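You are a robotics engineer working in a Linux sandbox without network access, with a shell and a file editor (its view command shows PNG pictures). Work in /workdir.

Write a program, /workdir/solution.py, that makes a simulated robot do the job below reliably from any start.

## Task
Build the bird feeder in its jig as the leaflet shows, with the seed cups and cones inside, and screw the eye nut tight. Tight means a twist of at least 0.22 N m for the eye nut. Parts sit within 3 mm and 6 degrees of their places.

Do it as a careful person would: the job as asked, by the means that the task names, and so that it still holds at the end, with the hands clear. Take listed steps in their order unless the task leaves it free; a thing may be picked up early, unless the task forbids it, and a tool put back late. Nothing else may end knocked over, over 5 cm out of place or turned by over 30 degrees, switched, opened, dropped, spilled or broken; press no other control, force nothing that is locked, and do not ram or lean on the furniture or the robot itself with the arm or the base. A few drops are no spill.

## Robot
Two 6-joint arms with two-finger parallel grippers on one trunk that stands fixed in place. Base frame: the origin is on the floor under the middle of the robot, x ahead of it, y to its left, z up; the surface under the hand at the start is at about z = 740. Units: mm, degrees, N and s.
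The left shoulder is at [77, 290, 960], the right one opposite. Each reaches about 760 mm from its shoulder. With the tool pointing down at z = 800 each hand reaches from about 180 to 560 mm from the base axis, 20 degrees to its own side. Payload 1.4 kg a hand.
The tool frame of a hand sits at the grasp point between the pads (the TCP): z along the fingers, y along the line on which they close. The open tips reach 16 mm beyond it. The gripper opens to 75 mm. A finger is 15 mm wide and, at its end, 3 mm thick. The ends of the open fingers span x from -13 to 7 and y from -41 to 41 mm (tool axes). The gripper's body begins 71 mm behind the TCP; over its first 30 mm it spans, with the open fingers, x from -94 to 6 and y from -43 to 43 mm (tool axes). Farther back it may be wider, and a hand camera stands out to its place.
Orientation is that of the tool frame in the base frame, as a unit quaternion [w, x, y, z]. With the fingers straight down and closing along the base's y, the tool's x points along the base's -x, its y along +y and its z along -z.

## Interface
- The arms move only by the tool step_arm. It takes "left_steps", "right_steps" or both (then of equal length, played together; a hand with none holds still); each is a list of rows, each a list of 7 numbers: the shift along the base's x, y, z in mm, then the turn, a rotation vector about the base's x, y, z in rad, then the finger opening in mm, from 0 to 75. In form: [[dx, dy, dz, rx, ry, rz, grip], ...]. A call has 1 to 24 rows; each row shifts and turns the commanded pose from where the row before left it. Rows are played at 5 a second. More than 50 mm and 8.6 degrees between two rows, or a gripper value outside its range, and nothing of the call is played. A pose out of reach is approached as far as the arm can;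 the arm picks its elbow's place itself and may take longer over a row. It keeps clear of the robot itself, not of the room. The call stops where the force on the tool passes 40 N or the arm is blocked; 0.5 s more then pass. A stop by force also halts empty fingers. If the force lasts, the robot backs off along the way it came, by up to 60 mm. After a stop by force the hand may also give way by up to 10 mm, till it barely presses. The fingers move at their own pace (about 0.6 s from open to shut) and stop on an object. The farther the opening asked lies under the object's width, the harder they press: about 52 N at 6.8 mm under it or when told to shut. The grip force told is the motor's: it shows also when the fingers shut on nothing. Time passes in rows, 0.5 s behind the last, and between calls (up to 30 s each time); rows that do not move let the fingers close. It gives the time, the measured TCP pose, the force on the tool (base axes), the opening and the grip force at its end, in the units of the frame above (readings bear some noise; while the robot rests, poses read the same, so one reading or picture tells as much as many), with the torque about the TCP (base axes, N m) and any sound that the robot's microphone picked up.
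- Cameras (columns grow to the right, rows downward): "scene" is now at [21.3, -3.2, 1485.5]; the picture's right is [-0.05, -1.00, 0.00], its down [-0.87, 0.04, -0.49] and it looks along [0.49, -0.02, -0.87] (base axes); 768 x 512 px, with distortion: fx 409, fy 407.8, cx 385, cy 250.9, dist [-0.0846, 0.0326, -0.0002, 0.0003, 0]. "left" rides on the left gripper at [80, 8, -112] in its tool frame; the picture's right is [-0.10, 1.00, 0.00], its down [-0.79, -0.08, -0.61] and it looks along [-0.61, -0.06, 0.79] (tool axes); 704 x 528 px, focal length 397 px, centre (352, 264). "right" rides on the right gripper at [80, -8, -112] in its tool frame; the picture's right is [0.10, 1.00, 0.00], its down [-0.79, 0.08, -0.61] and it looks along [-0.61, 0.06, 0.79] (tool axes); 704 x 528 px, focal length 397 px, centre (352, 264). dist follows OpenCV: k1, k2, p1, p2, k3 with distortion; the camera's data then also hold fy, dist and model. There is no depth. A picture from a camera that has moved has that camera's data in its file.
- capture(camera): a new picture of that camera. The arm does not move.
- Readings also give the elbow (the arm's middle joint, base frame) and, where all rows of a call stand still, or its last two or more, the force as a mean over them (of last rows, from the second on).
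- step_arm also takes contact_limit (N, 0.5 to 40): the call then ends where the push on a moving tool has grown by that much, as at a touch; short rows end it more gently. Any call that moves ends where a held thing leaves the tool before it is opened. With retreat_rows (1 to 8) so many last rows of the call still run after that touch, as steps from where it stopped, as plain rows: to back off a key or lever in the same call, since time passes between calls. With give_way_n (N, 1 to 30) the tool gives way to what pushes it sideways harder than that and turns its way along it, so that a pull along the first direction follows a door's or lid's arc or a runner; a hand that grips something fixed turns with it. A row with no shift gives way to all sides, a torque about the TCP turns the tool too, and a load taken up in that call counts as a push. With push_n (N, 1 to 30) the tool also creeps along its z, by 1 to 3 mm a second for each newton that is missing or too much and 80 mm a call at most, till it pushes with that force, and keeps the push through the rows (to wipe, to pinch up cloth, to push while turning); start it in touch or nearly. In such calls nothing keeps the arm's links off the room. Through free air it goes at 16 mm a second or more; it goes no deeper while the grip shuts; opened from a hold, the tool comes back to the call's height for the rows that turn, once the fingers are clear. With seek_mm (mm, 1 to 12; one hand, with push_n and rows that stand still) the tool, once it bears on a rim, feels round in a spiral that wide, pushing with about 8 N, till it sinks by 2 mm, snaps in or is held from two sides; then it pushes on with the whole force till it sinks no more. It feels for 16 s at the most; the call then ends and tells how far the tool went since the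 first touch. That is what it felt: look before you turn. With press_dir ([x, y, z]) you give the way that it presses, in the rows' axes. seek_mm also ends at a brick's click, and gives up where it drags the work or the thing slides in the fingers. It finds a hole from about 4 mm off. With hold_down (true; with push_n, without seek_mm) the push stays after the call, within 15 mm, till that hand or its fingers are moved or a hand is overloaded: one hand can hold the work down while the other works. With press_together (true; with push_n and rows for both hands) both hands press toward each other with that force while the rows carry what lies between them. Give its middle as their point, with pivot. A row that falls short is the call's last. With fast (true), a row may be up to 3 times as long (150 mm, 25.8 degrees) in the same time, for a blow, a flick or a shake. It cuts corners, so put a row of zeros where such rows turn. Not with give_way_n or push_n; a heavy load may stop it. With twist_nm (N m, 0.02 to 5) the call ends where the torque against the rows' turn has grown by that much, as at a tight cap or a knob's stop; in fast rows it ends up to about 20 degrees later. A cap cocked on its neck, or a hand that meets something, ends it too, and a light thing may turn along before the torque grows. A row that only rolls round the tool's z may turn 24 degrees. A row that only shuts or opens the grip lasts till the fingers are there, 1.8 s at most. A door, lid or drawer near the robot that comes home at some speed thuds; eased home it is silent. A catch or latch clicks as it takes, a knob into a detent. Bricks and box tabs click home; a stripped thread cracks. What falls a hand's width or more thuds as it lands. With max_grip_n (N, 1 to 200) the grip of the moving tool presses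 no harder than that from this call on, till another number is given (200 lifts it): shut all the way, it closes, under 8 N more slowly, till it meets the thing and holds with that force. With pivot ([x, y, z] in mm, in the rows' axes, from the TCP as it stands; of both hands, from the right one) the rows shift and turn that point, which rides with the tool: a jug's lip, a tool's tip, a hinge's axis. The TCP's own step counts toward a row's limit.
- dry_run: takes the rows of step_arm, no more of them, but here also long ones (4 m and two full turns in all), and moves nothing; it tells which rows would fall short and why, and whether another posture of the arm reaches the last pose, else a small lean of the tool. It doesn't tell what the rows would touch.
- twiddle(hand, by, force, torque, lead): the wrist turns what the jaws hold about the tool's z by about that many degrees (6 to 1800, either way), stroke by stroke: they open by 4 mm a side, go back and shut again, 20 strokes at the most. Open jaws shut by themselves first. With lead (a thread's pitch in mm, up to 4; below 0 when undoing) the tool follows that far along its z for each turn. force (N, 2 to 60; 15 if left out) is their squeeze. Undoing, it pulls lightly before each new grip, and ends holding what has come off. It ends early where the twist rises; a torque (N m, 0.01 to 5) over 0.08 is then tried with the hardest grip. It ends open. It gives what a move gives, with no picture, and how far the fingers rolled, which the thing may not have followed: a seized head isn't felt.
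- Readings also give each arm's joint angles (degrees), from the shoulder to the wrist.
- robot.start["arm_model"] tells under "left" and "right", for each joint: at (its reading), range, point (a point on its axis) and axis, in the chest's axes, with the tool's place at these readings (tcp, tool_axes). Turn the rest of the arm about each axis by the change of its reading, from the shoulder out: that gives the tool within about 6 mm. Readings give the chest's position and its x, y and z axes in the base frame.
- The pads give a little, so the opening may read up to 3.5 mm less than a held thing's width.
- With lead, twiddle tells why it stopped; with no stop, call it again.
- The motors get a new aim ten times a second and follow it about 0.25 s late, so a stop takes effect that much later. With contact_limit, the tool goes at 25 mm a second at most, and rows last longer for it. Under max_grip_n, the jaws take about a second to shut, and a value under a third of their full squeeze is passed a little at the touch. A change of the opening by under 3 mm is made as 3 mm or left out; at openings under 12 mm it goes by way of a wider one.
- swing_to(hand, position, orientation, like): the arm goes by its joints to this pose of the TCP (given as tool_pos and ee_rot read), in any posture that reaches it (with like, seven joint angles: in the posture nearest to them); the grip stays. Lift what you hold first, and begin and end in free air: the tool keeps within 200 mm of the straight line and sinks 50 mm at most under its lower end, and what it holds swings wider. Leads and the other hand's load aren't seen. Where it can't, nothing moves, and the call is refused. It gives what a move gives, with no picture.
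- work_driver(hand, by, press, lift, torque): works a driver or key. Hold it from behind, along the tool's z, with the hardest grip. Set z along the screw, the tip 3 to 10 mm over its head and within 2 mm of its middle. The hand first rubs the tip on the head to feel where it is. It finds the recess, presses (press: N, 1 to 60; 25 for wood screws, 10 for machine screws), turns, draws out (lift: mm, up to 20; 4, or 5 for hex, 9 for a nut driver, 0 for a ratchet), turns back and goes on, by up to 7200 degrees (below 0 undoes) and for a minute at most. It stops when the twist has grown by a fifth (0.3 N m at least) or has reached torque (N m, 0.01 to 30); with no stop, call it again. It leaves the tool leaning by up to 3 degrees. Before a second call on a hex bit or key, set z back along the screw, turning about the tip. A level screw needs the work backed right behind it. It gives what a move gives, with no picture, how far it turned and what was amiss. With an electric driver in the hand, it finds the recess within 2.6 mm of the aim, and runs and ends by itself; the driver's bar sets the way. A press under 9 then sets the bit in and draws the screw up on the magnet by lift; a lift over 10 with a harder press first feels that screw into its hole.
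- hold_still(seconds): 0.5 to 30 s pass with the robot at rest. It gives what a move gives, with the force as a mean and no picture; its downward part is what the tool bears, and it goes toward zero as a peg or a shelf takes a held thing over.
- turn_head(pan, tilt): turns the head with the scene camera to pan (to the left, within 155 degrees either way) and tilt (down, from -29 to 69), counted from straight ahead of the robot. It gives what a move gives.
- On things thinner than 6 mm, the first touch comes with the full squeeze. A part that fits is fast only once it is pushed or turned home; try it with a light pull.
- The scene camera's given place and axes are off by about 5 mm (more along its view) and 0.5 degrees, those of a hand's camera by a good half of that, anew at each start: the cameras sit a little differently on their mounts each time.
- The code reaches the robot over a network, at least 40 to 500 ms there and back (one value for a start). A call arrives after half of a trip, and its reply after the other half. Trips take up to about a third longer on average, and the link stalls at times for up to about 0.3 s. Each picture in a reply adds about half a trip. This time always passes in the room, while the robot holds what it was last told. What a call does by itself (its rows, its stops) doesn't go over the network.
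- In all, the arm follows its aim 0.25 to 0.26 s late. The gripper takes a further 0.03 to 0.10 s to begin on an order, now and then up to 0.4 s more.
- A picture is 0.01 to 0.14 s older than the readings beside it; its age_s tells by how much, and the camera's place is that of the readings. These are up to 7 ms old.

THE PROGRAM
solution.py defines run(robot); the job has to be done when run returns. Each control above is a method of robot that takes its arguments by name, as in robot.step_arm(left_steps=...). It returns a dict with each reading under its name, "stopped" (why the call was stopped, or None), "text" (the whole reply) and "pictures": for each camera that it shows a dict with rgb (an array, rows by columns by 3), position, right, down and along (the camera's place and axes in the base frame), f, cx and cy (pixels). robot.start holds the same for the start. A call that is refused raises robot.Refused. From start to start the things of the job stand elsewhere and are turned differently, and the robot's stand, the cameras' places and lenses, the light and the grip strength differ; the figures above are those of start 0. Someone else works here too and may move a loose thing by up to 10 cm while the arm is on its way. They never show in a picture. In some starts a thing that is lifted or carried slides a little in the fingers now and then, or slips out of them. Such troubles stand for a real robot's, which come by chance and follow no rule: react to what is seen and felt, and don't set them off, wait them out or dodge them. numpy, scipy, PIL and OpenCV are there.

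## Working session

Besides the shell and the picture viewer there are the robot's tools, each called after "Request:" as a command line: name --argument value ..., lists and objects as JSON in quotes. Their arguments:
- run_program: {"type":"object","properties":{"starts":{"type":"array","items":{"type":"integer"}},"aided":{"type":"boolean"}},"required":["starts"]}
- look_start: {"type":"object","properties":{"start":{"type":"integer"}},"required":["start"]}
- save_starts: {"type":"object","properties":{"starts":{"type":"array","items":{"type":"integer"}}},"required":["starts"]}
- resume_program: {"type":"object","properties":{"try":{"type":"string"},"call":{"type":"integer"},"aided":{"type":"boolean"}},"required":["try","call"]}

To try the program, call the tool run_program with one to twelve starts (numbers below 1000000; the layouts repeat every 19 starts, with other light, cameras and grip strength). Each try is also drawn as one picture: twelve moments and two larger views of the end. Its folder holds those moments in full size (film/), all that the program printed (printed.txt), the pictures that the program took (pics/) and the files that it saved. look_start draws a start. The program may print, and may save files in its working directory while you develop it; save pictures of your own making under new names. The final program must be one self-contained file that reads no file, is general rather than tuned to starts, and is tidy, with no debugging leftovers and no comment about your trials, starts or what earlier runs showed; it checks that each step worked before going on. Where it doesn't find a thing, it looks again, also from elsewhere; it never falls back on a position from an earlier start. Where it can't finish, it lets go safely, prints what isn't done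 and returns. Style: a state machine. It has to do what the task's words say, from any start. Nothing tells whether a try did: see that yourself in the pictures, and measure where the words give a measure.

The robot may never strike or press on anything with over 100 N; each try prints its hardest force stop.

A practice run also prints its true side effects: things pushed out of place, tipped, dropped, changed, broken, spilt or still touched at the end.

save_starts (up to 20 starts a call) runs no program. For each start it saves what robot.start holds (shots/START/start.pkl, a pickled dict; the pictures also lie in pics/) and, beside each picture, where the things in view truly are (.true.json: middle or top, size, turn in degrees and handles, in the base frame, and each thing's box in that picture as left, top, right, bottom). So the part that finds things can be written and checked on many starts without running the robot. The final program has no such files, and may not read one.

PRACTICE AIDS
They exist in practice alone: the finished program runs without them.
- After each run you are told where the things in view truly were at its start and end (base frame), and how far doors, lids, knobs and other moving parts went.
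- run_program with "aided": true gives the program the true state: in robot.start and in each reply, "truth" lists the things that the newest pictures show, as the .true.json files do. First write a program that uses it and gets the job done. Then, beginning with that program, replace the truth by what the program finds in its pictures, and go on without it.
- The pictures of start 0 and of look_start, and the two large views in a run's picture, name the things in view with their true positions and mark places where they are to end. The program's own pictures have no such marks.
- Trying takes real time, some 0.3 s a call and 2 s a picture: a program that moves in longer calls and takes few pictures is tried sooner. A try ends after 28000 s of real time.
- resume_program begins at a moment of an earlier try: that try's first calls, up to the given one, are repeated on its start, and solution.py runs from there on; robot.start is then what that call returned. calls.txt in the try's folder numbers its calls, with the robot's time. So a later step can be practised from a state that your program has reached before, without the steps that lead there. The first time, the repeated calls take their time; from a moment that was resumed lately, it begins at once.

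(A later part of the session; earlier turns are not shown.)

```bash
cd /workdir && cat src/i_hands.py
```

```text
# ---------------------------------------------------------------- the hands' moves

def axes_along(way):
    first = unit(np.cross(Y, way))
    return np.array([first, np.cross(way, first), way]).T


class Hands:
    """Moves that keep clear of what the world holds."""

    def __init__(self, drive, world):
        self.drive, self.world = drive, world
        self.exits = {arm: [] for arm in drive.arms}

    def held(self, arm):
        return next((part for part in self.world.parts if part.holder is arm), None)

    def load(self, arm):
        part = self.held(arm)
        return part and (part.shape, part.in_hand)

    def try_go(self, arm, pose, need=2):
        room, load = self.world.room(arm), self.load(arm)
        postures = room.clearance(arm, pose, arm.width, load) >= need and route(room, arm, arm.joints(pose), arm.width, load)
        if postures:
            self.drive.sweep(arm, postures)
        return bool(postures)

    def park(self, arm):
        return any(abs(arm.q - q).max() < 4 or self.try_go(arm, arm.pose_at(q)) for q in PARKED)

    def park_both(self):
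        return [self.park(arm) for arm in self.drive.arms * 2]

    def go(self, arm, pose, *coming):
        """Brings the tool to the pose; the other arm makes room for that and for the poses that are to come."""
        other = self.drive.other(arm)
        crowded = Room([], (), arm_skin(other, other.pose, other.width))
        if min(crowded.clearance(arm, goal, 75, self.load(arm)) for goal in (pose, *coming)) < FREE or not self.try_go(arm, pose):
            if not (self.park(other) and self.try_go(arm, pose) or self.park_both() and self.try_go(arm, pose)):
                raise Trouble("no way was found for the arm")

    def watch(self, arm, points, side, ignore=(), coming=(), anew=False, **span):
        """Puts the hand where its camera sees most of the points, best along the side; returns whether it is there.

        It keeps clear of the poses that the other hand is coming to. Anew, it looks from elsewhere than now.
        """
        target = points.mean(0)
        poses = np.vstack([viewpoints(arm, target, **span), arm.pose[None]])
        cameras, q = poses @ arm.mount, arm.joints(poses)
        sight = target - cameras[:, :3, 3]
        bound = (1.5 * (1 - abs(unit(sight) @ side)) ** 2 + np.linalg.norm(sight, axis=1) / 200 + np.exp(-slack(q) / 8)
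                 + np.linalg.norm(q - arm.q, axis=1) / 300 + RNG.random(len(q)) * 0.1)
        bound[-1] -= 0.4
        bound[anew & (np.linalg.norm(sight - sight[-1], axis=1) < 120)] = np.inf
        bound[(poses[:, 2, :3] @ HAND_HULL.T).min(1) + poses[:, 2, 3] < OVER_STRAYS] = np.inf
        room = self.world.room(arm, coming=coming)
        hiders = [body for body in self.world.bodies()[:-2] if body not in ignore]
        other = self.drive.other(arm)
        hiders.append(Body(gripper(round(other.width)), coming[-1] if coming else other.pose))
        costs = np.full(len(poses), np.inf)
        for k in np.argsort(bound):
            if bound[k] >= costs.min() or np.isfinite(costs).sum() > 60:
                break
            if room.clearance(arm, poses[k], arm.width) >= FREE:
                seen = in_picture(cameras[k], points, hiders + [Body(gripper(round(arm.width), False), poses[k])])
                costs[k] = bound[k] - 2 * np.log(seen.mean() + 1e-3)
        return any(k == len(poses) - 1 or self.try_go(arm, poses[k]) for k in np.argsort(costs)[:3] if costs[k] < 9)

    def see(self, arms, part, hoped=()):
        if part.holder and part.holder.width < EMPTY:
            raise Trouble(f"the {part.kind.name} has slipped out")
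        if not self.world.look(arms, part, hoped):
            raise Trouble(f"the {part.kind.name} is not seen where it should be")

    def leave(self, arm):
        """Goes back out of a tight place the way that was noted for it."""
        while self.exits[arm]:
            self.drive.line(arm, *self.exits[arm], pace=7)
            self.exits[arm] = []

    def see_where(self, eyes, part, again=False):
        """Looks at a part that is to be grasped; the eye nut may lie rolled round its axis."""
        if not part.holder:
            self.world.expect_resting(part)
            part.cov = part.cov / (1 + 2 * again)
        rolls = (-50, -25, 25, 50) if part.kind is NUT and not part.holder and not again else ()
        self.see(eyes, part, [part.pose @ turn(Z, roll) for roll in rolls])

    def inspect(self, part, arm):
        """Looks at a part that lies about from a safe height, since it may have been moved; at a cup, for its seeds too."""
        for eye in (arm, self.drive.other(arm)):
            if self.watch(eye, apply(part.pose, part.shape.skin[::5]), part.pose[:3, 2] if part.kind is CUP else Z, [part]):
                self.see_where([eye], part)
                if part.kind is not CUP or self.world.sort_ends(part):
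                    return

    def reach(self, part, hold):
        """Brings the open fingers round the part; returns the grasp on it, or None if it lies too far off for this hold."""
        drive, arm, giver = self.drive, hold.arm, part.holder
        grasp = hold.grasp if giver else inverse(part.pose) @ hold.pose
        back, eyes, share = twist_between(hold.pose, hold.empty_out), [arm, giver] if giver else [arm], 1.0
        if not giver:
            self.go(arm, hold.empty_out, hold.pose)
        elif not self.try_go(arm, hold.empty_out, -3):
            raise Trouble("no way was found for the second hand")
        drive.set_grip(arm, hold.opening)
        self.exits[arm] = [hold.empty_out]
        while share > 0.3 and not self.world.shows(arm, part):
            share *= 0.7
            self.world.look([arm])
            drive.line(arm, nudged(hold.pose, back * share), contact_limit=15)
        self.see_where(eyes, part)
        goal = part.pose @ grasp
        mm, degrees = gap(goal, hold.pose)
        if mm > 3 or degrees > 3:
            room = self.world.room(None, [part])
            if mm > 15 or degrees > 15 or min(room.clearance(arm, nudged(goal, back * k / 4), hold.opening) for k in range(5)) < 0:
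                self.leave(arm)
                return None
        self.exits[arm] = [nudged(goal, back)]
        drive.line(arm, nudged(goal, back * share), nudged(goal, back * 6 / np.linalg.norm(back[:3])), contact_limit=15)
        self.see_where(eyes, part, again=True)
        for rows in (4, 2, 2, 2):
            drive.settle(arm, part.pose @ grasp, rows)
            if np.linalg.norm((inverse(arm.pose) @ part.pose @ grasp)[:3, 3] / (2.2, 2.5, 1.3)) < 1:
                break
        return grasp

    def grasp(self, part, hold):
        """Takes hold of a part; returns False if it lies too far off for this hold."""
        arm, grasp = hold.arm, self.reach(part, hold)
        if grasp is None:
            return False
        offset = twist_between(np.eye(4), inverse(arm.pose) @ part.pose @ grasp)
        self.drive.set_grip(arm, 0, max_grip_n=part.kind.squeeze)
        note("shut", offset * [1, 1, 1, 57, 57, 57], arm.width, hold.width, arm.force)
        if not max(hold.width - 5, EMPTY) < arm.width < hold.width + 3:
            self.drive.set_grip(arm, hold.opening)
            raise Trouble(f"the fingers missed the {part.kind.name}")
        part.grip(arm, nudged(np.eye(4), offset * (1, 0, 1, 0, 1, 0)) @ inverse(grasp))
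        self.exits[arm] = []
        return True

    def lift(self, part, hold):
        arm = part.holder
        self.exits[arm] = [nudged(arm.pose, twist_between(hold.pose, hold.corner)), hold.outside(arm.pose, True)]
        part.travel, part.way = 0.0, -Z
        self.leave(arm)
        self.see([arm], part)

    def let_go(self, part, hold):
        """Opens the fingers round a part that rests or is held by the other hand, and draws the hand back."""
        arm = hold.arm
        self.drive.relax(arm)
        self.world.refresh()
        if part.holder is arm:
            part.holder = None
        self.exits[arm] = [hold.outside(arm.pose, False)]
        self.drive.set_grip(arm, hold.opening)
        self.leave(arm)

    def hand_over(self, part, giver, taker):
        self.go(giver.arm, giver.pose)
        if self.grasp(part, taker):
            self.let_go(part, giver)
            self.see([taker.arm, giver.arm], part)
        idle = self.drive.other(part.holder)
        self.drive.set_grip(idle, AJAR)
        self.park(idle)

    def bring(self, part, hold, way):
        """Carries a held part to just before its place; returns the arms whose cameras see it there."""
        arm, other = hold.arm, self.drive.other(hold.arm)
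        self.go(arm, hold.loaded_out, hold.pose)
        before = hold.corner @ part.in_hand
        side = unit(np.cross(way, (arm.pose @ arm.mount)[:3, 3] - before[:3, 3]))
        watched = self.watch(other, apply(before, part.shape.skin[::5]), side, [part], hold.passes())
        return [arm, other] if watched else [arm]

    def has_room(self, part, hold):
        """Whether the hand, as the part is now known to sit in it, can bring it to the hold's place."""
        room, arm = self.world.room(None, [part]), hold.arm
        return room.clearance(arm, hold.part @ inverse(part.in_hand), arm.width) > -1.8

    def set_down(self, part, hold):
        arm = hold.arm
        self.go(arm, hold.loaded_out, hold.pose)
        self.exits[arm] = [arm.pose]
        for height in (12, 4):
            self.world.look([arm], part)
            self.drive.line(arm, moved(hold.part, height * Z) @ inverse(part.in_hand), contact_limit=15)
        self.drive.glide(arm, moved(hold.part, -2 * Z) @ inverse(part.in_hand), 5)
        self.let_go(part, hold)
        part.pose = moved(hold.part, -hold.stop * Z)
        self.see_where([arm], part)
        self.drive.set_grip(arm, AJAR)


class Fitting:
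    """Leads a part into its seat, and measures how far it is from home."""

    def __init__(self, hands, part, seat, hold, eyes):
        self.hands, self.drive, self.world = hands, hands.drive, hands.world
        self.part, self.seat, self.hold, self.eyes, self.arm = part, seat, hold, eyes, hold.arm
        self.way = self.world.kit[:3, :3] @ seat.way
        self.home = moved(hold.part, self.way * hold.stop)
        self.nose = apply(self.world.kit @ seat.pose, np.array(seat.nose, float))
        self.feet = self.nose + np.outer(SIGNS, (self.world.kit @ seat.pose)[:3, 0]) * seat.reach

    def tool(self, short, offset=np.zeros(6)):
        """The tool's pose with the part that far short of home, and off by a twist about its nose."""
        pose = nudged(self.home, lever(self.home[:3, 3] - self.nose) @ offset)
        return moved(pose, -self.way * short) @ inverse(self.part.in_hand)

    def errors(self):
        """For the two feet, how far they are from home: across the way twice, and along it."""
        self.world.refresh()
        return (apply(self.part.pose @ inverse(self.home), self.feet) - self.feet) @ axes_along(self.way)

    def short(self):
        return -self.errors()[:, 2].min()

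    def aside(self, mm):
        """The twist that moves the feet across the way in two directions, and against each other, by so many mm."""
        return np.r_[axes_along(self.way)[:, :2] @ mm[:2], self.way * mm[2] / max(self.seat.reach, 60)]

    def push(self, force):
        """The strain with which the hand pushes the part along its way."""
        return self.arm.strain(self.nose - self.way * self.short(), self.way * force)

    def rub(self, gate, radius):
        """Sets the part on the rim, and rubs it round in a spiral so that it may drop in."""
        rows = np.arange(44)
        angles = RNG.uniform(0, 2 * np.pi, 2) + RNG.choice(SIGNS) * np.outer(rows, (0.62, 0.4))
        sizes = radius * np.interp(rows, (0, 6, 36, 43), (0, 0.3, 1, 0.2))
        offsets = sizes[:, None] * np.c_[np.cos(angles[:, 0]), np.sin(angles[:, 0]), 0.5 * np.sin(angles[:, 1])]
        shorts = gate + np.interp(rows, (0, 8, 43), (2, -1.5, -2.5))
        self.drive.rub(self.arm, [self.tool(short, self.aside(offset)) for short, offset in zip(shorts, offsets)],
                       np.outer((rows / 8).clip(0, 1), self.push(2)))

    def past(self, mark):
        """Whether the part is seen to be less than that far short of home."""
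        self.hands.see(self.eyes, self.part)
        self.tell("seen ")
        return self.short() < mark

    def enter(self, gate):
        """Gets the part past a gate; where it meets the rim instead, it is lifted and tried again.

        Where the fingers may come to rest on a neighbour just past the gate, less and less depth will do.
        """
        depth, hindered = max(gate - 4.5, self.hold.stop - 1), self.hold.stop > max(gate - 5, 0)
        for attempt in range(12):
            if attempt:
                self.drive.settle(self.arm, self.tool(gate + 3), 3)
            self.hands.see(self.eyes, self.part)
            if not self.hands.has_room(self.part, self.hold) or attempt and np.linalg.norm(self.arm.force) > 15:
                raise Trouble(f"the hand has no room to put in the {self.part.kind.name}")
            self.drive.settle(self.arm, self.tool(gate + 2.5), int(abs(self.short() - gate - 2.5) / 3) + 2)
            self.tell("hover")
            if attempt % 3:
                self.rub(gate, min(2 + 0.4 * attempt, 4.5))
                self.tell("rub  ")
            self.drive.glide(self.arm, self.tool(depth), 3 if attempt % 3 else 8, self.push(1.5))
            self.tell("down ")
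            if self.short() < gate - 1 and self.past(gate - max(2.2 - 0.5 * attempt * hindered, 1)):
                return
        raise Trouble(f"the {self.part.kind.name} did not go in")

    def advance(self, goal, beyond=0.0):
        """Leads the part on till it is that far short of home; the less it moves, the more it is pushed and jiggled."""
        force = 0.0
        while force < 15 and self.short() > goal + 1.2:
            short = self.short()
            step = min(short - goal + beyond, 3 if force else 14)
            self.drive.glide(self.arm, self.tool(short - step, self.aside(RNG.normal(0, force / 12, 3))), int(step / 2) + 2, self.push(force))
            self.tell("push %.0f" % force)
            if short - self.short() < 0.5 * min(step, short - goal):
                force += 3 + force / 4
        if force:
            self.drive.glide(self.arm, self.tool(self.short()))

    def regrip(self):
        """Takes a part that is partly in farther back, so that the hand can push it the rest of the way."""
        arm, part = self.arm, self.part
        self.drive.relax(arm)
        self.drive.set_grip(arm, self.hold.opening)
        goal = moved(arm.pose, -self.way * (self.hold.stop + 1))
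        for _ in range(3):
            self.drive.settle(arm, goal, 4)
            if gap(arm.pose, goal)[0] < 1.5:
                break
        self.drive.set_grip(arm, 0)
        part.grip(arm, inverse(arm.pose) @ part.pose)
        self.hands.see(self.eyes, part)

    def run(self):
        arm, seat, stop = self.arm, self.seat, self.hold.stop
        before = self.tool(seat.travel + 5 + 0.03 * seat.reach)
        self.hands.exits[arm] = [arm.pose]
        self.drive.line(arm, before, contact_limit=15)
        self.hands.exits[arm].insert(0, before)
        for gate in seat.gates:
            if gate < seat.travel:
                self.advance(gate + 4)
                if self.short() > gate + 9:
                    raise Trouble(f"the {self.part.kind.name} sticks on its way in")
            if gate > stop and self.short() > gate - 2.2:
                self.enter(gate)
        if stop and abs(self.way[2]) < 0.5:
            self.advance(stop)
            if not self.past(seat.travel - 10):
                raise Trouble(f"the {self.part.kind.name} sticks on its way in")
            self.regrip()
            stop = 0
        self.advance(stop, 0.0 if stop else 1.5)
        if not stop:
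            self.drive.glide(arm, self.tool(-0.5), 2, self.push(4))
            self.tell("home ")

    def misfit(self, doubted):
        """Looks how far a part that has been let go is from its seat, as a share of what is allowed.

        A slat's roll shows poorly, so in doubt one that fits the pictures as well at home counts as being there.
        """
        part = self.part
        part.cov = spread(1.5, 3 if part.kind is SLAT else 1.5)
        self.hands.see(self.eyes, part, [self.nearest_home()])
        self.home = self.nearest_home()
        part.pose = blend(self.home, spread(3, 4), part.pose, part.cov)
        self.tell("END  ")
        if doubted and part.kind is SLAT and self.world.support_at(part, self.home) > max(self.world.support - 0.05, 0.6):
            part.pose = self.home
            note("home is borne out")
        middles = [apply(pose, part.shape.centre) for pose in (part.pose, self.home)]
        return max(self.short() / 2.4, np.linalg.norm(middles[0] - middles[1]) / 3.2, gap(part.pose, self.home)[1] / 5.5)

    def nearest_home(self):
        part = self.part
        home = min((self.world.kit @ self.seat.pose @ twin for twin in part.kind.twins), key=lambda pose: gap(pose, part.pose)[1])
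        return unspun(home, part.pose) if part.kind.round or part.kind is NUT else home

    def press(self):
        """Pushes a part that has been let go home with the tips of the shut fingers; returns whether they could get there."""
        arm, drive, room = self.arm, self.drive, self.world.room(self.arm, [self.part])
        skin, tool = apply(self.home, self.part.shape.skin), self.home @ inverse(self.part.in_hand)
        backs = [moved(tool, -self.way * distance) for distance in np.arange(0, 80, 0.5)]
        touch = next((pose for pose in backs if gripper(0).distance(apply(inverse(pose), skin)).min() > 0), backs[-1])
        over, outside = moved(touch, -self.way * (self.short() + 8)), arm.pose
        if (min(room.clearance(arm, pose, 0) for pose in (touch, over)) < 0
                or not passable(self.world.room(arm), arm, arm.q, arm.joints(over), 0, None, 3)):
            return False
        drive.set_grip(arm, 0)
        self.hands.exits[arm] = [over, outside]
        drive.sweep(arm, [arm.joints(over)], 12)
        self.world.look([arm])
        drive.settle(arm, over)
        drive.glide(arm, moved(touch, self.way), 8, arm.strain(apply(touch, 16 * Z), 6 * self.way))
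        note("pressed", twist_between(touch, arm.pose)[:3] @ axes_along(self.way), arm.force)
        self.hands.leave(arm)
        drive.set_grip(arm, self.hold.opening)
        self.part.pose = nudged(self.part.pose, twist_between(self.part.pose, self.home) / 2)
        return True

    def look_anew(self):
        """Moves the hands so that their cameras see the part from elsewhere."""
        points = apply(self.home, self.part.shape.skin[::5])
        moved_eyes = [arm for arm, side in ((self.arm, self.home[:3, 0]), (self.drive.other(self.arm), Z))
                      if self.hands.watch(arm, points, side, [self.part], anew=True)]
        self.eyes = moved_eyes or self.eyes

    def seated(self):
        """Whether the part that has been let go is in its seat; it is then noted there.

        If it is not well in, it is pressed where that can be done, or else looked at from elsewhere.
        """
        part, pressable = self.part, self.part.kind in PRESSABLE
        for attempt, enough in enumerate((0.55, 0.8, 1, 1, 1)):
            misfit = self.misfit(attempt > 0)
            if misfit < enough or attempt == 4:
                break
            pressable = pressable and attempt < 2 and misfit < 5 and self.short() > 0 and self.press()
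            if not pressable and misfit < 1:
                break
            if not pressable:
                self.look_anew()
        if misfit < 1:
            part.seat, part.pose, part.traced = self.seat, self.home, part.kind is not CONE
        return misfit < 1


class Screwing:
    """Turns the eye nut down the rod in strokes: the leaning hand swings round the rod, lets go and swings back.

    SLACK and TIGHT are twists as they are read at the wrist; they allow for the joints' friction.
    """

    OPENING, LIGHT_GRIP, SLACK, TIGHT = 50, 15, 0.17, 0.5
    AZIMUTHS = np.arange(-140, 141, 10)

    def __init__(self, hands, nut):
        self.hands, self.drive, self.world, self.nut = hands, hands.drive, hands.world, nut
        self.arm = self.lean = self.first = self.last = self.azimuth = None
        self.strokes = 0

    def height(self):
        return (inverse(self.world.kit) @ self.nut.pose)[2, 3]

    def spin(self):
        return np.degrees(np.arctan2(*(inverse(self.world.kit) @ self.nut.pose)[1::-1, 0]))

    def tool(self, lean, azimuth, height):
        return self.world.kit @ shift(z=height + EYE) @ turn(Z, azimuth) @ turn(Y, 180 - lean) @ shift(1, 0, -7.5)

    def swings(self, azimuths, counts):
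        """The swings over so many steps of the azimuths, each as its cost, the arm, its lean, and where it begins and ends."""
        room = self.world.room(None, [self.nut])
        for arm, lean in itertools.product(self.drive.arms, range(20, 70, 5)):
            tools = np.array([[self.tool(lean, azimuth, height) for azimuth in azimuths] for height in (self.height(), NUT_HOME)])
            costs = stretch(slack(arm.joints(tools)).min(0) - 4) + (lean / 45) ** 2
            costs += [cramp(room.clearance(arm, tool, self.OPENING) - 5) if cost < 9 else 0 for tool, cost in zip(tools[1], costs)]
            costs += 1.5 * ((arm, lean) != (self.arm, self.lean))
            yield from ((costs[k:k + count + 1].max() + 15 / count, arm, lean, azimuths[k + count], azimuths[k])
                        for count in counts for k in range(len(azimuths) - count))

    def take_up(self, swings):
        """Brings the hand of the cheapest swing to the nut, unless it is there already."""
        cost, arm, lean, self.first, self.last = min(swings, key=lambda swing: swing[0])
        note("swing", cost, arm.hand, lean, self.first, self.last)
        if cost > 18:
            raise Trouble("no hand can turn the eye nut")
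        if (arm, lean) != (self.arm, self.lean):
            if self.arm:
                self.hands.leave(self.arm)
            self.arm, self.lean, self.azimuth = arm, lean, (self.first + self.last) / 2
            self.approach()

    def plan_run_down(self):
        self.take_up(self.swings(self.AZIMUTHS, (9, 18)))

    def plan_tightening(self):
        """Picks a swing that begins with the pads flat on the eye; across it they slip, so that serves only for a short way."""
        spin, choices = self.spin(), []
        for cost, *swing in self.swings(self.AZIMUTHS + (spin + 5) % 10 - 5, (2, 3, 4, 6, 9)):
            angle, length = round(swing[2] - spin) % 180, round(swing[2] - swing[3])
            if angle == 0 or angle == 90 and length == 30:
                choices.append((cost + 6 * (angle == 90), *swing))
        self.take_up(choices)

    def see(self):
        """Looks at the nut; returns by how many degrees it is off from where the hand has turned it."""
        expected, self.nut.cov = self.spin(), spread(0.7, (1.5, 1.5, 7))
        self.hands.see([self.arm], self.nut, [self.nut.pose @ turn(Z, angle) for angle in range(30, 180, 30)])
        note("nut", (inverse(self.world.kit) @ self.nut.pose)[:3, 3], self.spin(), expected)
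        self.nut.pose = self.world.kit @ shift(z=self.height()) @ turn(Z, self.spin())
        return abs((self.spin() - expected + 90) % 180 - 90)

    def move(self, azimuths, sink=0.0, **options):
        """Takes the hand through the azimuths, one a row."""
        tools = np.array([self.tool(self.lean, azimuth, self.height() - sink) for azimuth in azimuths])
        try:
            self.drive.follow(self.arm, self.arm.joints(tools), **options)
        finally:
            self.azimuth = azimuths[-1] + np.degrees(twist_between(tools[-1], self.arm.pose)[5])
            self.hands.exits[self.arm] = [self.arm.pose @ shift(z=-35)]

    def swing(self, end, pace, **options):
        """Swings the hand to an azimuth, by pace degrees a row."""
        self.move(self.azimuth + eased(int(abs(end - self.azimuth) / pace) + 3) * (end - self.azimuth), **options)

    def approach(self):
        arm, goal = self.arm, self.tool(self.lean, self.azimuth, self.height())
        self.hands.park(self.drive.other(arm))
        out = self.world.room(arm).way_out(arm, goal, (-goal[:3, 2], -goal[:3, 2] * (1, 1, 0.3)), self.OPENING, None, 0)
        self.drive.set_grip(arm, self.OPENING)
        self.hands.go(arm, goal @ shift(z=-35) if out is None else out)
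        self.see()
        self.hands.exits[arm] = [arm.pose]
        self.drive.line(arm, self.tool(self.lean, self.azimuth, self.height()), contact_limit=15)

    def take_hold(self, squeeze):
        """Swings back till the pads meet the eye squarely, flat or across, and shuts them."""
        start = self.first + 8 - (self.first + 8 - self.spin()) % 90
        self.swing(start, 8)
        if self.strokes % 4 == 0 or squeeze > self.LIGHT_GRIP:
            self.drive.settle(self.arm, self.tool(self.lean, start, self.height()))
        self.drive.set_grip(self.arm, 0, max_grip_n=squeeze)
        self.strokes += 1
        note("shut", self.arm.width, self.arm.force, self.arm.moment * 100)
        if self.arm.width < EMPTY:
            raise Trouble("the fingers missed the eye nut")
        return start

    def let_go(self, start):
        """Opens the fingers after a stroke that began at this azimuth; returns how far the nut has stayed behind."""
        note("turned", self.azimuth - start, self.arm.width, self.arm.force, self.arm.moment * 100)
        self.nut.pose = self.nut.pose @ turn(Z, self.azimuth - start) @ shift(z=THREAD_PITCH * (self.azimuth - start) / 360)
        self.drive.relax(self.arm)
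        self.drive.set_grip(self.arm, self.OPENING)
        return self.see()

    def run_down(self):
        """One stroke with a grip too light to harm the thread; returns whether the nut still runs freely."""
        start = self.take_hold(self.LIGHT_GRIP)
        try:
            self.swing(self.last, 6, sink=0.6, twist_nm=0.2)
            free = self.arm.moment[2] < 0.22
        except Trouble:
            free = False
        return self.let_go(start) < 12 and free

    def tighten(self):
        """One stroke with the hardest grip, in steps too small to strip the thread; returns the twists read on the way."""
        self.plan_tightening()
        start = aim = self.take_hold(200)
        twists, width = [0.0], self.arm.width
        while twists[-1] < self.TIGHT and aim > self.last - 2 and abs(self.arm.width - width) < 2:
            aim -= 0.7 + (self.TIGHT - max(twists[-1], 0.1)) / STIFFNESS[3:].max()
            self.move([aim] * 2)
            twists.append(self.arm.moment[2])
            note("tighten", aim, self.azimuth, self.arm.width, self.arm.force, self.arm.moment * 100)
        self.let_go(start)
        return twists
```

```bash
cd /workdir && cat dev/hook.py dev/x11.py dev/mk.sh; cat src/g_world.py
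```

```text
# ---- development only
import pickle, time, traceback, resource
np.set_printoptions(precision=2, suppress=True, linewidth=220)
import builtins, os
def print(*a, loud=None, flush=None):
    text = ' '.join(map(str, a))
    if os.path.exists("dev/hook.py"): return builtins.print(text)
    with open('notes.txt', 'a') as f: f.write(text + '\n')
    if loud or text.startswith(('Not done', 'The bird', 'Traceback', 'wall')): builtins.print(text[:300] if not text.startswith('Trace') else text)
LOG = {'calls': [], 'looks': [], 'snaps': {}}
WALL = {}
class Rec:
    def __init__(s, robot): s._r = robot; s.start = robot.start; s.Refused = robot.Refused; s.n = 0; s.last = robot.start
    def __getattr__(s, name):
        def f(**k):
            t = time.time(); r = getattr(s._r, name)(**k); s.n += 1; WALL[name] = WALL.get(name, 0) + time.time() - t
            if 'left_tool_pos' in r: s.last = r
            LOG['calls'].append((s.n, name, k, {a: b for a, b in r.items() if a != 'pictures'}))
            if r.get('stopped'): print('   [%d] stopped:' % s.n, r['stopped'])
            elif 'out of reach' in r.get('text', ''): print('   [%d] OUT OF REACH' % s.n)
            if 'heard:' in r.get('text', ''): print('   [%d] heard:' % s.n, r['text'].split('heard:')[1][:60].strip())
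            return r
        return f
def note(*a): print('   ' + ' '.join(str(np.round(x, 1)) if isinstance(x, (np.ndarray, float)) else str(x) for x in a))
def tell(self, tag):
    e = self.errors()
    note(tag, (e[0] if not self.seat.reach else e.ravel()), 'tilt', axes_along(self.way).T @ twist_between(self.home, self.part.pose)[3:] * 57.3, 'F', self.arm.force)
Fitting.tell = tell
_capture = World.capture
def capture(self, camera):
    v = _capture(self, camera); v.n = self.robot.n; v.camera = camera; return v
World.capture = capture
_look = World.look
VERBOSE = True
def look(self, arms, part=None, hoped=()):
    before = {a: a.camera() for a in arms}; pre = part and (part.holder.pose @ part.in_hand if part.holder else part.pose)
    out = _look(self, arms, part, hoped); views = self.views
    txt = ''
    for k, (a, v) in enumerate(views.items()):
        e = twist_between(before[a][0], v.pose)
        txt += ' %s#%d d%.1f/%.1f' % (a.hand[0], v.n, np.linalg.norm(e[:3]), np.degrees(np.linalg.norm(e[3:])))
    if part: txt += ' | %s s%.2f' % (np.round(twist_between(pre, part.pose) * [1, 1, 1, 57.3, 57.3, 57.3], 1), self.support)
    if VERBOSE: print('      look' + txt)
    LOG['looks'].append(dict(views=[(v.n, v.camera, v.pose) for v in views.values()], kit=self.kit,
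        parts=[(p.kind.name, p.pose, p is part) for p in self.parts], arms={a.hand: (a.q, a.pose, a.width, a.mount, a.state.copy()) for a in self.drive.arms},
        before={a.hand: before[a][:2] for a in arms}))
    return out
World.look = look
_best_guess = best_guess
def best_guess(*a):
    s, p = _best_guess(*a); p.score = s; return s, p
def dump(): pickle.dump(LOG, open('log.pkl', 'wb'))
def run(robot):
    t = time.time()
    try: main(Rec(robot))
    except Exception: print(traceback.format_exc())
    print('wall %.0f' % (time.time() - t), {k: round(v) for k, v in WALL.items()}, 'cpu %.0f' % time.process_time(), 'MB', resource.getrusage(0).ru_maxrss // 1024)
    dump()
KINDS = {k.name: k for k in (PERCH, CUP, CONE, GABLE, RAIL, BEAM, SLAT, BOARD, BEAD, NUT)}
SEATS = [s for step in LEAFLET_STEPS for s in step]
def snapshot(w):
    return pickle.dumps(dict(n=w.robot.n, kit=w.kit, arms=[dict(a.__dict__) for a in w.drive.arms], extra=w.tints, missing=[k.name for k in w.missing],
        parts=[dict(p.__dict__, shape=None, kind=p.kind.name, seat=p.seat and SEATS.index(p.seat) + 1, holder=p.holder and p.holder.hand) for p in w.parts]))
def restore(w, blob):
    S = pickle.loads(blob); w.set_kit(S['kit']); w.robot.n = S['n']; w.tints = S['extra']; w.missing = [KINDS[k] for k in S['missing']]
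    for a, d in zip(w.drive.arms, S['arms']):
        if len(d['state']) == 21:
            s = d.pop('state'); d.pop('cov'); a.state = np.r_[s[:6] - sag(d['q']), np.zeros(12), s[12:15], 0, 0, 0, s[15:]]; a.cov = a.cov.copy(); a.cov[:6, :6] /= 9; a.cov[18:21, 18:21] /= 9
        a.__dict__.update(d)
    w.parts = []
    for d in S['parts']:
        k = KINDS[d['kind']]; p = Part(k.shape, d['pose']); p.__dict__.update(d, shape=k.shape, kind=k, seat=d['seat'] and SEATS[d['seat'] - 1], holder=d['holder'] and w.drive.arms[HANDS.index(d['holder'])]); p.gripped = p.in_hand if p.gripped is None else p.gripped; w.parts.append(p)
def where(w, p): return (inverse(w.kit) @ p.pose)[:3, 3].round().astype(int)
def wrap(name, before=None, after=None):
    old = getattr(Builder, name)
    def new(self, *a):
        t = time.process_time()
        if before: before(self)
        out = old(self, *a)
        if after: after(self, out, time.process_time() - t)
        return out
    new.__name__ = name; setattr(Builder, name, new)
def snap(b): LOG['snaps'][b.robot.n] = snapshot(b.world)
def planned(b, out, t):
    if out is None or out.__name__ in ('make_way', 'choose', 'reach_nut'): return
    leg = b.leg; h = leg.first if out.__name__ == 'take' else leg.second
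    note('==' if out.__name__ == 'take' else '--', out.__name__, b.part.kind.name, where(b.world, b.part), 'for', SEATS.index(b.seat), 'call', b.robot.n, 'cost %.1f' % leg.cost, h.arm.hand,
         'g', h.grasp[:3, 3], 'z', leg.first.pose[:3, 2], leg.second.pose[:3, 2], 'stop', leg.second.stop, 'sl %.0f' % slack(h.arm.joints(leg.second.pose)),
         'BLOCKER' if b.blocked else 'HANDOVER' if leg.taker else '' if leg.second is leg.last else 'RELAY', '%.0fs' % t)
wrap('choose', snap, planned); wrap('make_way', None, planned); wrap('carry', snap, planned)
wrap('search', None, lambda b, out, t: note('survey', [(p.kind.name[-5:], round(float(getattr(p, 'score', 0)), 1), *map(int, where(b.world, p)), round(np.degrees(np.arccos(p.pose[2, 2].clip(-1, 1))))) for p in b.world.strays()], 'missing', [k.name for k in b.world.missing], '%.0fs' % t))
def main(robot):
    b = Builder(robot)
    wrap('reach_nut', snap); wrap('run_down', snap); wrap('tighten', snap); wrap('survey', snap)
    b.run(b.wake)
#!/bin/bash
cd /workdir; cat "$@" > solution.py; python3 -c "
import runpy; g=runpy.run_path('solution.py'); assert 'run' in g; print('ok')"; python3 -m pyflakes solution.py 2>/dev/null | grep -i undefined; true


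# ---------------------------------------------------------------- what is known of the table

def in_picture(camera, points, hiders):
    """Which of the points a hand's camera at this pose would show."""
    local = apply(inverse(camera), points)
    return in_sight(camera[:3, 3], points, hiders) & (abs(local[:, :2]) < local[:, 2:] * (0.85, 0.63)).all(1)


class World:
    """The jig, the parts and the robot's surroundings, kept up to date by looking."""

    def __init__(self, robot, drive):
        self.robot, self.drive = robot, drive
        self.stand = Body(robot_stand(), np.eye(4), traced=False)
        self.kit, self.fixtures, self.solids, self.parts, self.margin = None, [], [self.stand], [], 3.0
        self.missing, self.lost, self.tints, self.views, self.support = list(LOOSE), [], {}, {}, 0.0

    def set_kit(self, kit):
        self.kit = kit
        self.fixtures = [Body(BASE, kit), Body(JIG_AND_RACKS, kit)]
        self.solids = [Body(MAT, kit), self.stand, Body(TABLE, kit, traced=False), Body(LEAFLET, kit, traced=False)]
        self.parts = [Part(kind.shape, kit @ pose, spread(0.5, 0.3), kind=kind, travel=travel) for kind, pose, travel in RACKED]

    def capture(self, camera):
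        return View(self.robot.capture(camera=camera)["pictures"][camera])

    def refresh(self):
        """Brings up to date what goes with the arms."""
        self.stand.pose = shift(*np.mean([apply(arm.base, arm_base(arm.hand)) - arm_base(arm.hand) for arm in self.drive.arms], 0))
        for part in self.parts:
            if part.holder:
                part.pose = part.holder.pose @ part.in_hand

    def bodies(self):
        """All that shows in a picture or hides something in it."""
        self.refresh()
        grippers = [Body(gripper(round(arm.width), False), arm.pose, traced=False) for arm in self.drive.arms]
        return self.fixtures + self.solids[:2] + self.parts + grippers

    def padded_stand(self):
        """The robot's stand with a margin, which at its front leaves out the parts that lie close to it."""
        stand = self.stand
        gaps = [stand.shape.distance(apply(inverse(stand.pose) @ part.pose, part.shape.corners)).min() for part in self.parts]
        return Body(robot_stand(14, int(np.clip(min(gaps, default=np.inf) - 6, 0, 14))), stand.pose)

    def room(self, arm=None, without=(), coming=()):
        """What the arm must keep clear of; with no arm named, all but the arms. Parts that lie about get a margin."""
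        self.refresh()
        other = arm and self.drive.other(arm)
        parts = [part for part in self.parts if part not in without and part.holder in (None, other)]
        solids = [self.padded_stand() if solid is self.stand else solid for solid in self.solids]
        extra = [apply(part.pose, part.shape.skin + self.margin * RNG.permutation(np.resize(SPHERE, part.shape.skin.shape)))
                 for part in parts if part in self.strays()]
        if other:
            extra += [points for pose in (other.pose, *coming) for points in arm_skin(other, pose, other.width)]
        return Room(self.fixtures + parts, solids, extra)

    def floor(self, without=(), besides=()):
        return Floor(self.kit, self.fixtures + [part for part in self.parts if not part.holder and part not in without] + list(besides))

    def find_kit(self, view):
        """Finds the jig and its racks in the scene camera's picture; returns whether it did."""
        height = TABLE_HEIGHT - TABLE_TOP
        self.set_kit(shift(450, 0, height))
        trace = Trace(view, self.fixtures + self.solids[:1] + self.parts, pitch=8)
        points = apply(inverse(self.kit), trace.points[::len(trace.points) // 300 + 1])
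        bins = trace.bins()[::len(trace.points) // 300 + 1]
        places = np.array(list(itertools.product(range(280, 640, 7), range(-260, 260, 7), [height])), np.float32)
        guesses = []
        for yaw in range(-15, 16, 3):
            scores = np.concatenate([view.edge_scores(some[:, None] + apply(turn(Z, yaw), points), bins, 2)
                                     for some in np.array_split(places, 20)])
            guesses.append((scores.max(), shift(*places[scores.argmax()]) @ turn(Z, yaw)))
        self.set_kit(max(guesses, key=lambda guess: guess[0])[1])
        view.cov = spread(8, 1.5)
        bodies = self.fixtures + self.solids[:1] + self.parts
        support, _ = self.locate(view, bodies).support()
        kit = view.told @ inverse(view.pose) @ self.kit
        sight = kit[:3, 3] - view.told[:3, 3]
        kit = shift(*view.told[:3, 3] + sight * (height - view.told[2, 3]) / sight[2]) @ turn(Z, np.degrees(np.arctan2(kit[1, 0], kit[0, 0])))
        view.pose = kit @ inverse(self.kit) @ view.pose
        self.set_kit(kit)
        return support > 0.2

    @staticmethod
    def locate(view, bodies, traced=None):
        """Moves the view till the picture fits the bodies."""
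        priors, trace = {view: view.pose}, Trace(view, bodies, traced)
        view.pose = nudged(view.pose, -search([trace], bodies, view.pose[:3, 3], view.cov))
        adjust([Trace(view, bodies, traced)], [view], priors=priors)
        trace = Trace(view, bodies, traced)
        adjust([trace], [view], (1.4, 1, 0.8), priors=priors)
        return trace

    def scan(self, view, camera):
        """Makes a located picture ready to be searched; the mat tells the camera's colour cast."""
        bodies = self.bodies()
        points = apply(self.kit, np.array(list(itertools.product(range(-180, 140, 20), range(-400, 400, 20), [MAT_TOP + 0.5]))))
        points = points[in_sight(view.pose[:3, 3], points, bodies) & view.inside(view.project(points))]
        if len(points) > 40 or camera not in self.tints:
            self.tints[camera] = np.median(view.sample(tone_features(view), view.project(points)), 0) * np.float32((1, 1, 0))
        scan = Scan(view, self.tints[camera])
        scan.explain([Body(body.shape, body.pose, traced=body.traced) for body in bodies + self.solids[3:] if body not in self.loose()])
        return scan

    def loose(self):
        return [part for part in self.parts if not part.seat and not part.holder]

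    def strays(self):
        """The loose parts that are not in their racks."""
        return [part for part in self.loose() if not part.traced]

    def shows(self, arm, part):
        """Whether the hand's camera has enough of the part before it to tell where it is."""
        hiders = [body for body in self.bodies() if body is not part]
        return in_picture(arm.pose @ arm.mount, apply(part.pose, part.shape.skin[::3]), hiders).mean() > 0.3

    def expect_resting(self, part):
        """Sets how far from its noted pose a part that lies somewhere is to be looked for."""
        if part.traced:
            part.cov = spread(1.2, 0.6)
        elif part.kind is NUT:
            part.cov = spread((3, 3, 2.5), (3, 3, 6))
            part.cov[3:, 3:] += np.outer(part.pose[:3, 2], part.pose[:3, 2]) * np.radians(10) ** 2
        elif self.floor([part]).lay_flat(part):
            part.cov = spread((3, 3, 0.6), (1, 1, 3 if part.kind.long else 8))
        else:
            part.cov = resting_doubt(part.kind, part.pose) + spread(1, 1.5)

    def lose(self, part):
        part.holder = None
        self.parts.remove(part)
        self.missing.append(part.kind)
        self.lost.append(part)

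    def confirm(self, scans):
        """Drops the loose parts that the scans don't show where they were."""
        for part in self.loose():
            views = [Trace(scan.view, scan.bodies + self.loose(), [part], 2).measure(3).support() for scan in scans]
            if max([share for share, count in views if count > 25], default=1) < 0.45:
                self.lose(part)

    def take_stock(self, scans, places, effort, enough):
        """Looks for the missing parts near the places; returns the best guess that was too weak, if any."""
        scans, found = [scan.copy(self.loose()) for scan in scans], {}
        while self.missing:
            floor = self.floor()
            found = {kind: found.get(kind) or best_guess(scans, floor, kind, places, effort, self.lost) for kind in self.missing}
            score, part = found.pop(max(found, key=lambda kind: found[kind][0]))
            if score < enough:
                return part if score > 0.4 * enough else None
            self.missing.remove(part.kind)
            self.parts.append(part)
            for scan in scans:
                scan.explain([Body(part.shape, part.pose)])
            found = {kind: (score, other) for kind, (score, other) in found.items()
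                     if part.shape.distance(apply(inverse(part.pose) @ other.pose, other.shape.skin)).min() > 5}
        self.lost = []
        return None

    def calibrate_mount(self, arm):
        """Finds how the hand's camera sits, from its view of the fingers at several openings."""
        views = []
        for opening in (75, 40, AJAR):
            self.drive.set_grip(arm, opening)
            views.append((self.capture(arm.hand), arm.width))
        arm.mount = fit_mount(views, nominal_mount(arm.hand))

    def look(self, arms, part=None, hoped=()):
        """Takes a picture with each of these hands' cameras, and corrects from them the arms and the part.

        The part is also tried in the poses that are hoped for. Returns whether the pictures bear it out.
        """
        self.views = views = {arm: self.capture(arm.hand) for arm in arms}
        for arm, view in views.items():
            arm.stands_at(view.told @ inverse(arm.told_mount))
        bodies, priors, ties, adrift = self.bodies(), {}, [], []
        landmarks = [body for body in bodies if body.traced and body is not part]
        for arm, view in views.items():
            view.pose, view.cov, _ = arm.camera()
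            priors[view] = view.pose
            trace = Trace(view, bodies, landmarks)
            if len(trace.owner) > 60:
                view.pose = nudged(view.pose, -search([trace], landmarks, view.pose[:3, 3], 1.5 * view.cov + spread(0.8, 0.15), 600))
                adjust([Trace(view, bodies, landmarks)], [view], (2, 1.4, 1), priors=priors)
            else:
                adrift.append(view)
        focus = [part] if part else []
        if part:
            before, main = part.pose, views[part.holder or arms[0]]
            if part.holder:
                part.expect_in_hand(main.pose @ inverse(part.holder.mount))
            elif main in adrift:
                carry = lever(part.pose[:3, 3] - main.pose[:3, 3])
                part.cov = part.cov + carry @ main.cov @ carry.T
            priors[part] = self.match(part, [view for view in views.values() if view is main or view not in adrift], bodies, hoped)
            doubt, relative = part.cov, inverse(main.pose) @ priors[part]
            if part.holder:
                ties.append((main, part, relative, doubt))
                part.cov = None
            for view in set(adrift) - {main}:
                view.pose = nudged(view.pose, -search([Trace(view, bodies, focus, 2)], focus, view.pose[:3, 3], 3 * view.cov))
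        for widths in ((2, 1.4, 1), (1.2, 1, 0.8, 0.8)):
            traces = [Trace(view, bodies, traced, pitch) for view in views.values() for traced, pitch in ((landmarks, 4), (focus, 2))]
            covs = adjust(traces, [*views.values(), *focus], widths, ties, priors)
        for arm, view in views.items():
            arm.learn(view.pose, covs[view])
        if not part:
            return True
        self.support, part.cov = borne_out(traces, part), doubt
        if self.support < (0.33 if part.kind is CONE else 0.4):
            part.pose = before
            return False
        part.cov = part.kind.blur * adjust(traces[1::2], focus, (0.8,))[part]
        expected = main.pose @ relative if part.holder else priors[part]
        part.pose = blend(expected, doubt, unspun(part.pose, expected) if part.kind.round else part.pose, part.cov)
        if part.holder:
            part.in_hand = part.holder.mount @ inverse(main.pose) @ part.pose
        return True

    @staticmethod
    def match(part, views, bodies, hoped):
        """Brings the part onto its edges, searching more widely if they are not where it should be.

        Returns the pose round which it was found, and leaves the part with the covariance that allowed for it.
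        """
        expected, doubt, fits = part.pose, part.cov, []
        noise, enough = (0.05, 0.45) if part.kind is CONE else (0.02, 0.6)
        for start, widening in [(pose, 1) for pose in hoped] + [(expected, widening) for widening in (1, 3, 6)]:
            part.pose, part.cov = start, doubt * widening ** 2
            part.pose = nudged(start, search([Trace(view, bodies, [part], 2) for view in views], [part], start[:3, 3], part.cov))
            traces = [Trace(view, bodies, [part], 2) for view in views]
            adjust(traces, [part], (2, 1.4, 1, 1), priors={part: start})
            fits.append((borne_out(traces, part) - noise * (widening + (start is expected)), part.pose, part.cov, start))
            if start is expected and max(fit[0] for fit in fits) > enough - noise:
                break
        _, part.pose, part.cov, start = max(fits, key=lambda fit: fit[0])
        return start

    def support_at(self, part, pose):
        """How well the newest pictures would bear out the part in this pose."""
        trial = Part(part.shape, pose, spread(0.6, 0.6), kind=part.kind)
        bodies = [trial if body is part else body for body in self.bodies()]
        traces = [Trace(view, bodies, [trial], 2) for view in self.views.values()]
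        adjust(traces, [trial], (1.4, 1, 1), priors={trial: pose})
        return borne_out(traces, trial)

    def sort_ends(self, cup):
        """Turns a cup's noted pose round if the newest pictures show seeds at its bottom or none at its top.

        Returns whether one of them shows an end well enough to tell.
        """
        hiders, flip = [body for body in self.bodies() if body is not cup], shift(z=CUP_HEIGHT) @ turn(X, 180)
        for view, (end, top) in itertools.product(self.views.values(), ((cup.pose @ shift(z=CUP_HEIGHT + 1), True), (cup.pose @ turn(X, 180), False))):
            facing = unit(view.pose[:3, 3] - end[:3, 3]) @ end[:3, 2]
            if facing > 0.45 and in_picture(view.pose, apply(end, SPHERE * (10, 10, 0)), hiders).mean() > 0.9:
                if (speckle(view, end) > 1.6) != top:
                    cup.turn_round(flip)
                return True
        return False


def borne_out(traces, part):
    shares, counts = np.array([trace.support([part]) for trace in traces]).T
    return shares @ counts / max(counts.sum(), 20)


def finger_edges(opening):
    """Points on those edges of the fingers that the hand's own camera sees."""
    z, back, front, inner, outer = np.array(FINGER).T
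    lines = [(a, b, int(1.2 * (a[2] - b[2])) + 1) for x, y in ((front, outer), (back, inner))
             for a, b in itertools.pairwise(np.c_[x, y + opening / 2, z])]
    lines.append((*[np.array([front[0], opening / 2 + y, z[0]]) for y in (0.7, 2.0)], 9))
    place = np.vstack([np.linspace(a, b, count, endpoint=False) for a, b, count in lines])
    tangent = np.vstack([np.tile(unit(b - a), (count, 1)) for a, b, count in lines])
    return *[np.vstack([points, points * (1, -1, 1)]) for points in (place, tangent)], np.zeros(2 * len(place), int)


def fit_mount(views, mount):
    """The camera's pose in the tool frame that fits these pairs of view and opening."""
    tool, traces, fits = Body(None, np.eye(4), spread(2.8, 0.07)), [], []
    for view, opening in views:
        view.pose = mount
        traces.append(Trace(view, [tool], edges=finger_edges(opening)))
    for start in [search(traces, [tool], np.zeros(3), 1.5 * tool.cov) for _ in range(4)]:
        tool.pose = nudged(np.eye(4), start)
        for widths in ((3, 2, 1.4, 1), (1.4, 1, 1, 0.8, 0.8)):
            adjust(traces, [tool], widths, priors={tool: np.eye(4)})
        fits.append((sum(trace.support()[0] for trace in traces), tool.pose))
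    return inverse(max(fits, key=lambda fit: fit[0])[1]) @ mount
```

```bash
cd /workdir && ls runs | tr '\n' ' '; echo; for d in runs/*; do if [ -f $d/notes.txt ]; then n=$(basename $d | sed 's/.*start//; s/[^0-9].*//'); echo "$d $(grep -m1 survey $d/notes.txt | grep -o "('board'[^)]*)")"; fi; done | tail -60; cat /tmp/a.txt | tail -5
```

```text
002_start1 003_start3 004_start7 005_start7 006_start3 007_start3 007_start8 008_start16 009_start16 011_start19 012_start20 012_start21 012_start22 012_start23 012_start24 012_start25 012_start26 012_start27 012_start28 013_start29 013_start30 013_start31 013_start32 013_start33 013_start34 013_start35 013_start36 013_start37 014_start41 015_start41 016_start41 017_start41 017_start45 018_start41 018_start45 019_start38 019_start50 019_start56 020_start20 021_start60 021_start61 022_start77 022_start79 022_start81 022_start86 022_start88 022_start94 023_start102 023_start104 023_start96 023_start98 024_start102 025_start105 025_start106 025_start107 025_start108 025_start109 025_start110 025_start111 025_start112 025_start113 025_start114 025_start115 025_start116 026_start118 026_start120 026_start121 026_start122 026_start123 026_start124 026_start126 026_start127 026_start128 026_start129 026_start134 026_start135 027_start136 027_start137 027_start138 027_start139 027_start140 027_start141 027_start142 027_start143 027_start144 027_start145 027_start146 027_start147 
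runs/027_start136 ('board', 5.6, 73, 453, -33, 3)
runs/027_start137 ('board', 5.0, 99, 400, -25, 18)
runs/027_start138 ('board', 5.1, 121, 440, -38, 1)
runs/027_start139 ('board', 5.7, 12, 454, -30, 17)
runs/027_start140 ('board', 4.6, -63, 475, -38, 2)
runs/027_start141 ('board', 4.5, -59, 393, -21, 3)
runs/027_start142 ('board', 5.5, 26, 445, -30, 17)
runs/027_start143 ('board', 4.6, 41, 384, -24, 6)
runs/027_start144 ('board', 3.8, -106, 444, -34, 15)
runs/027_start145 ('board', 5.5, -39, 459, -34, 3)
runs/027_start146 ('board', 4.8, 40, 382, -22, 0)
runs/027_start147 ('board', 4.2, -187, 368, -33, 14)
```

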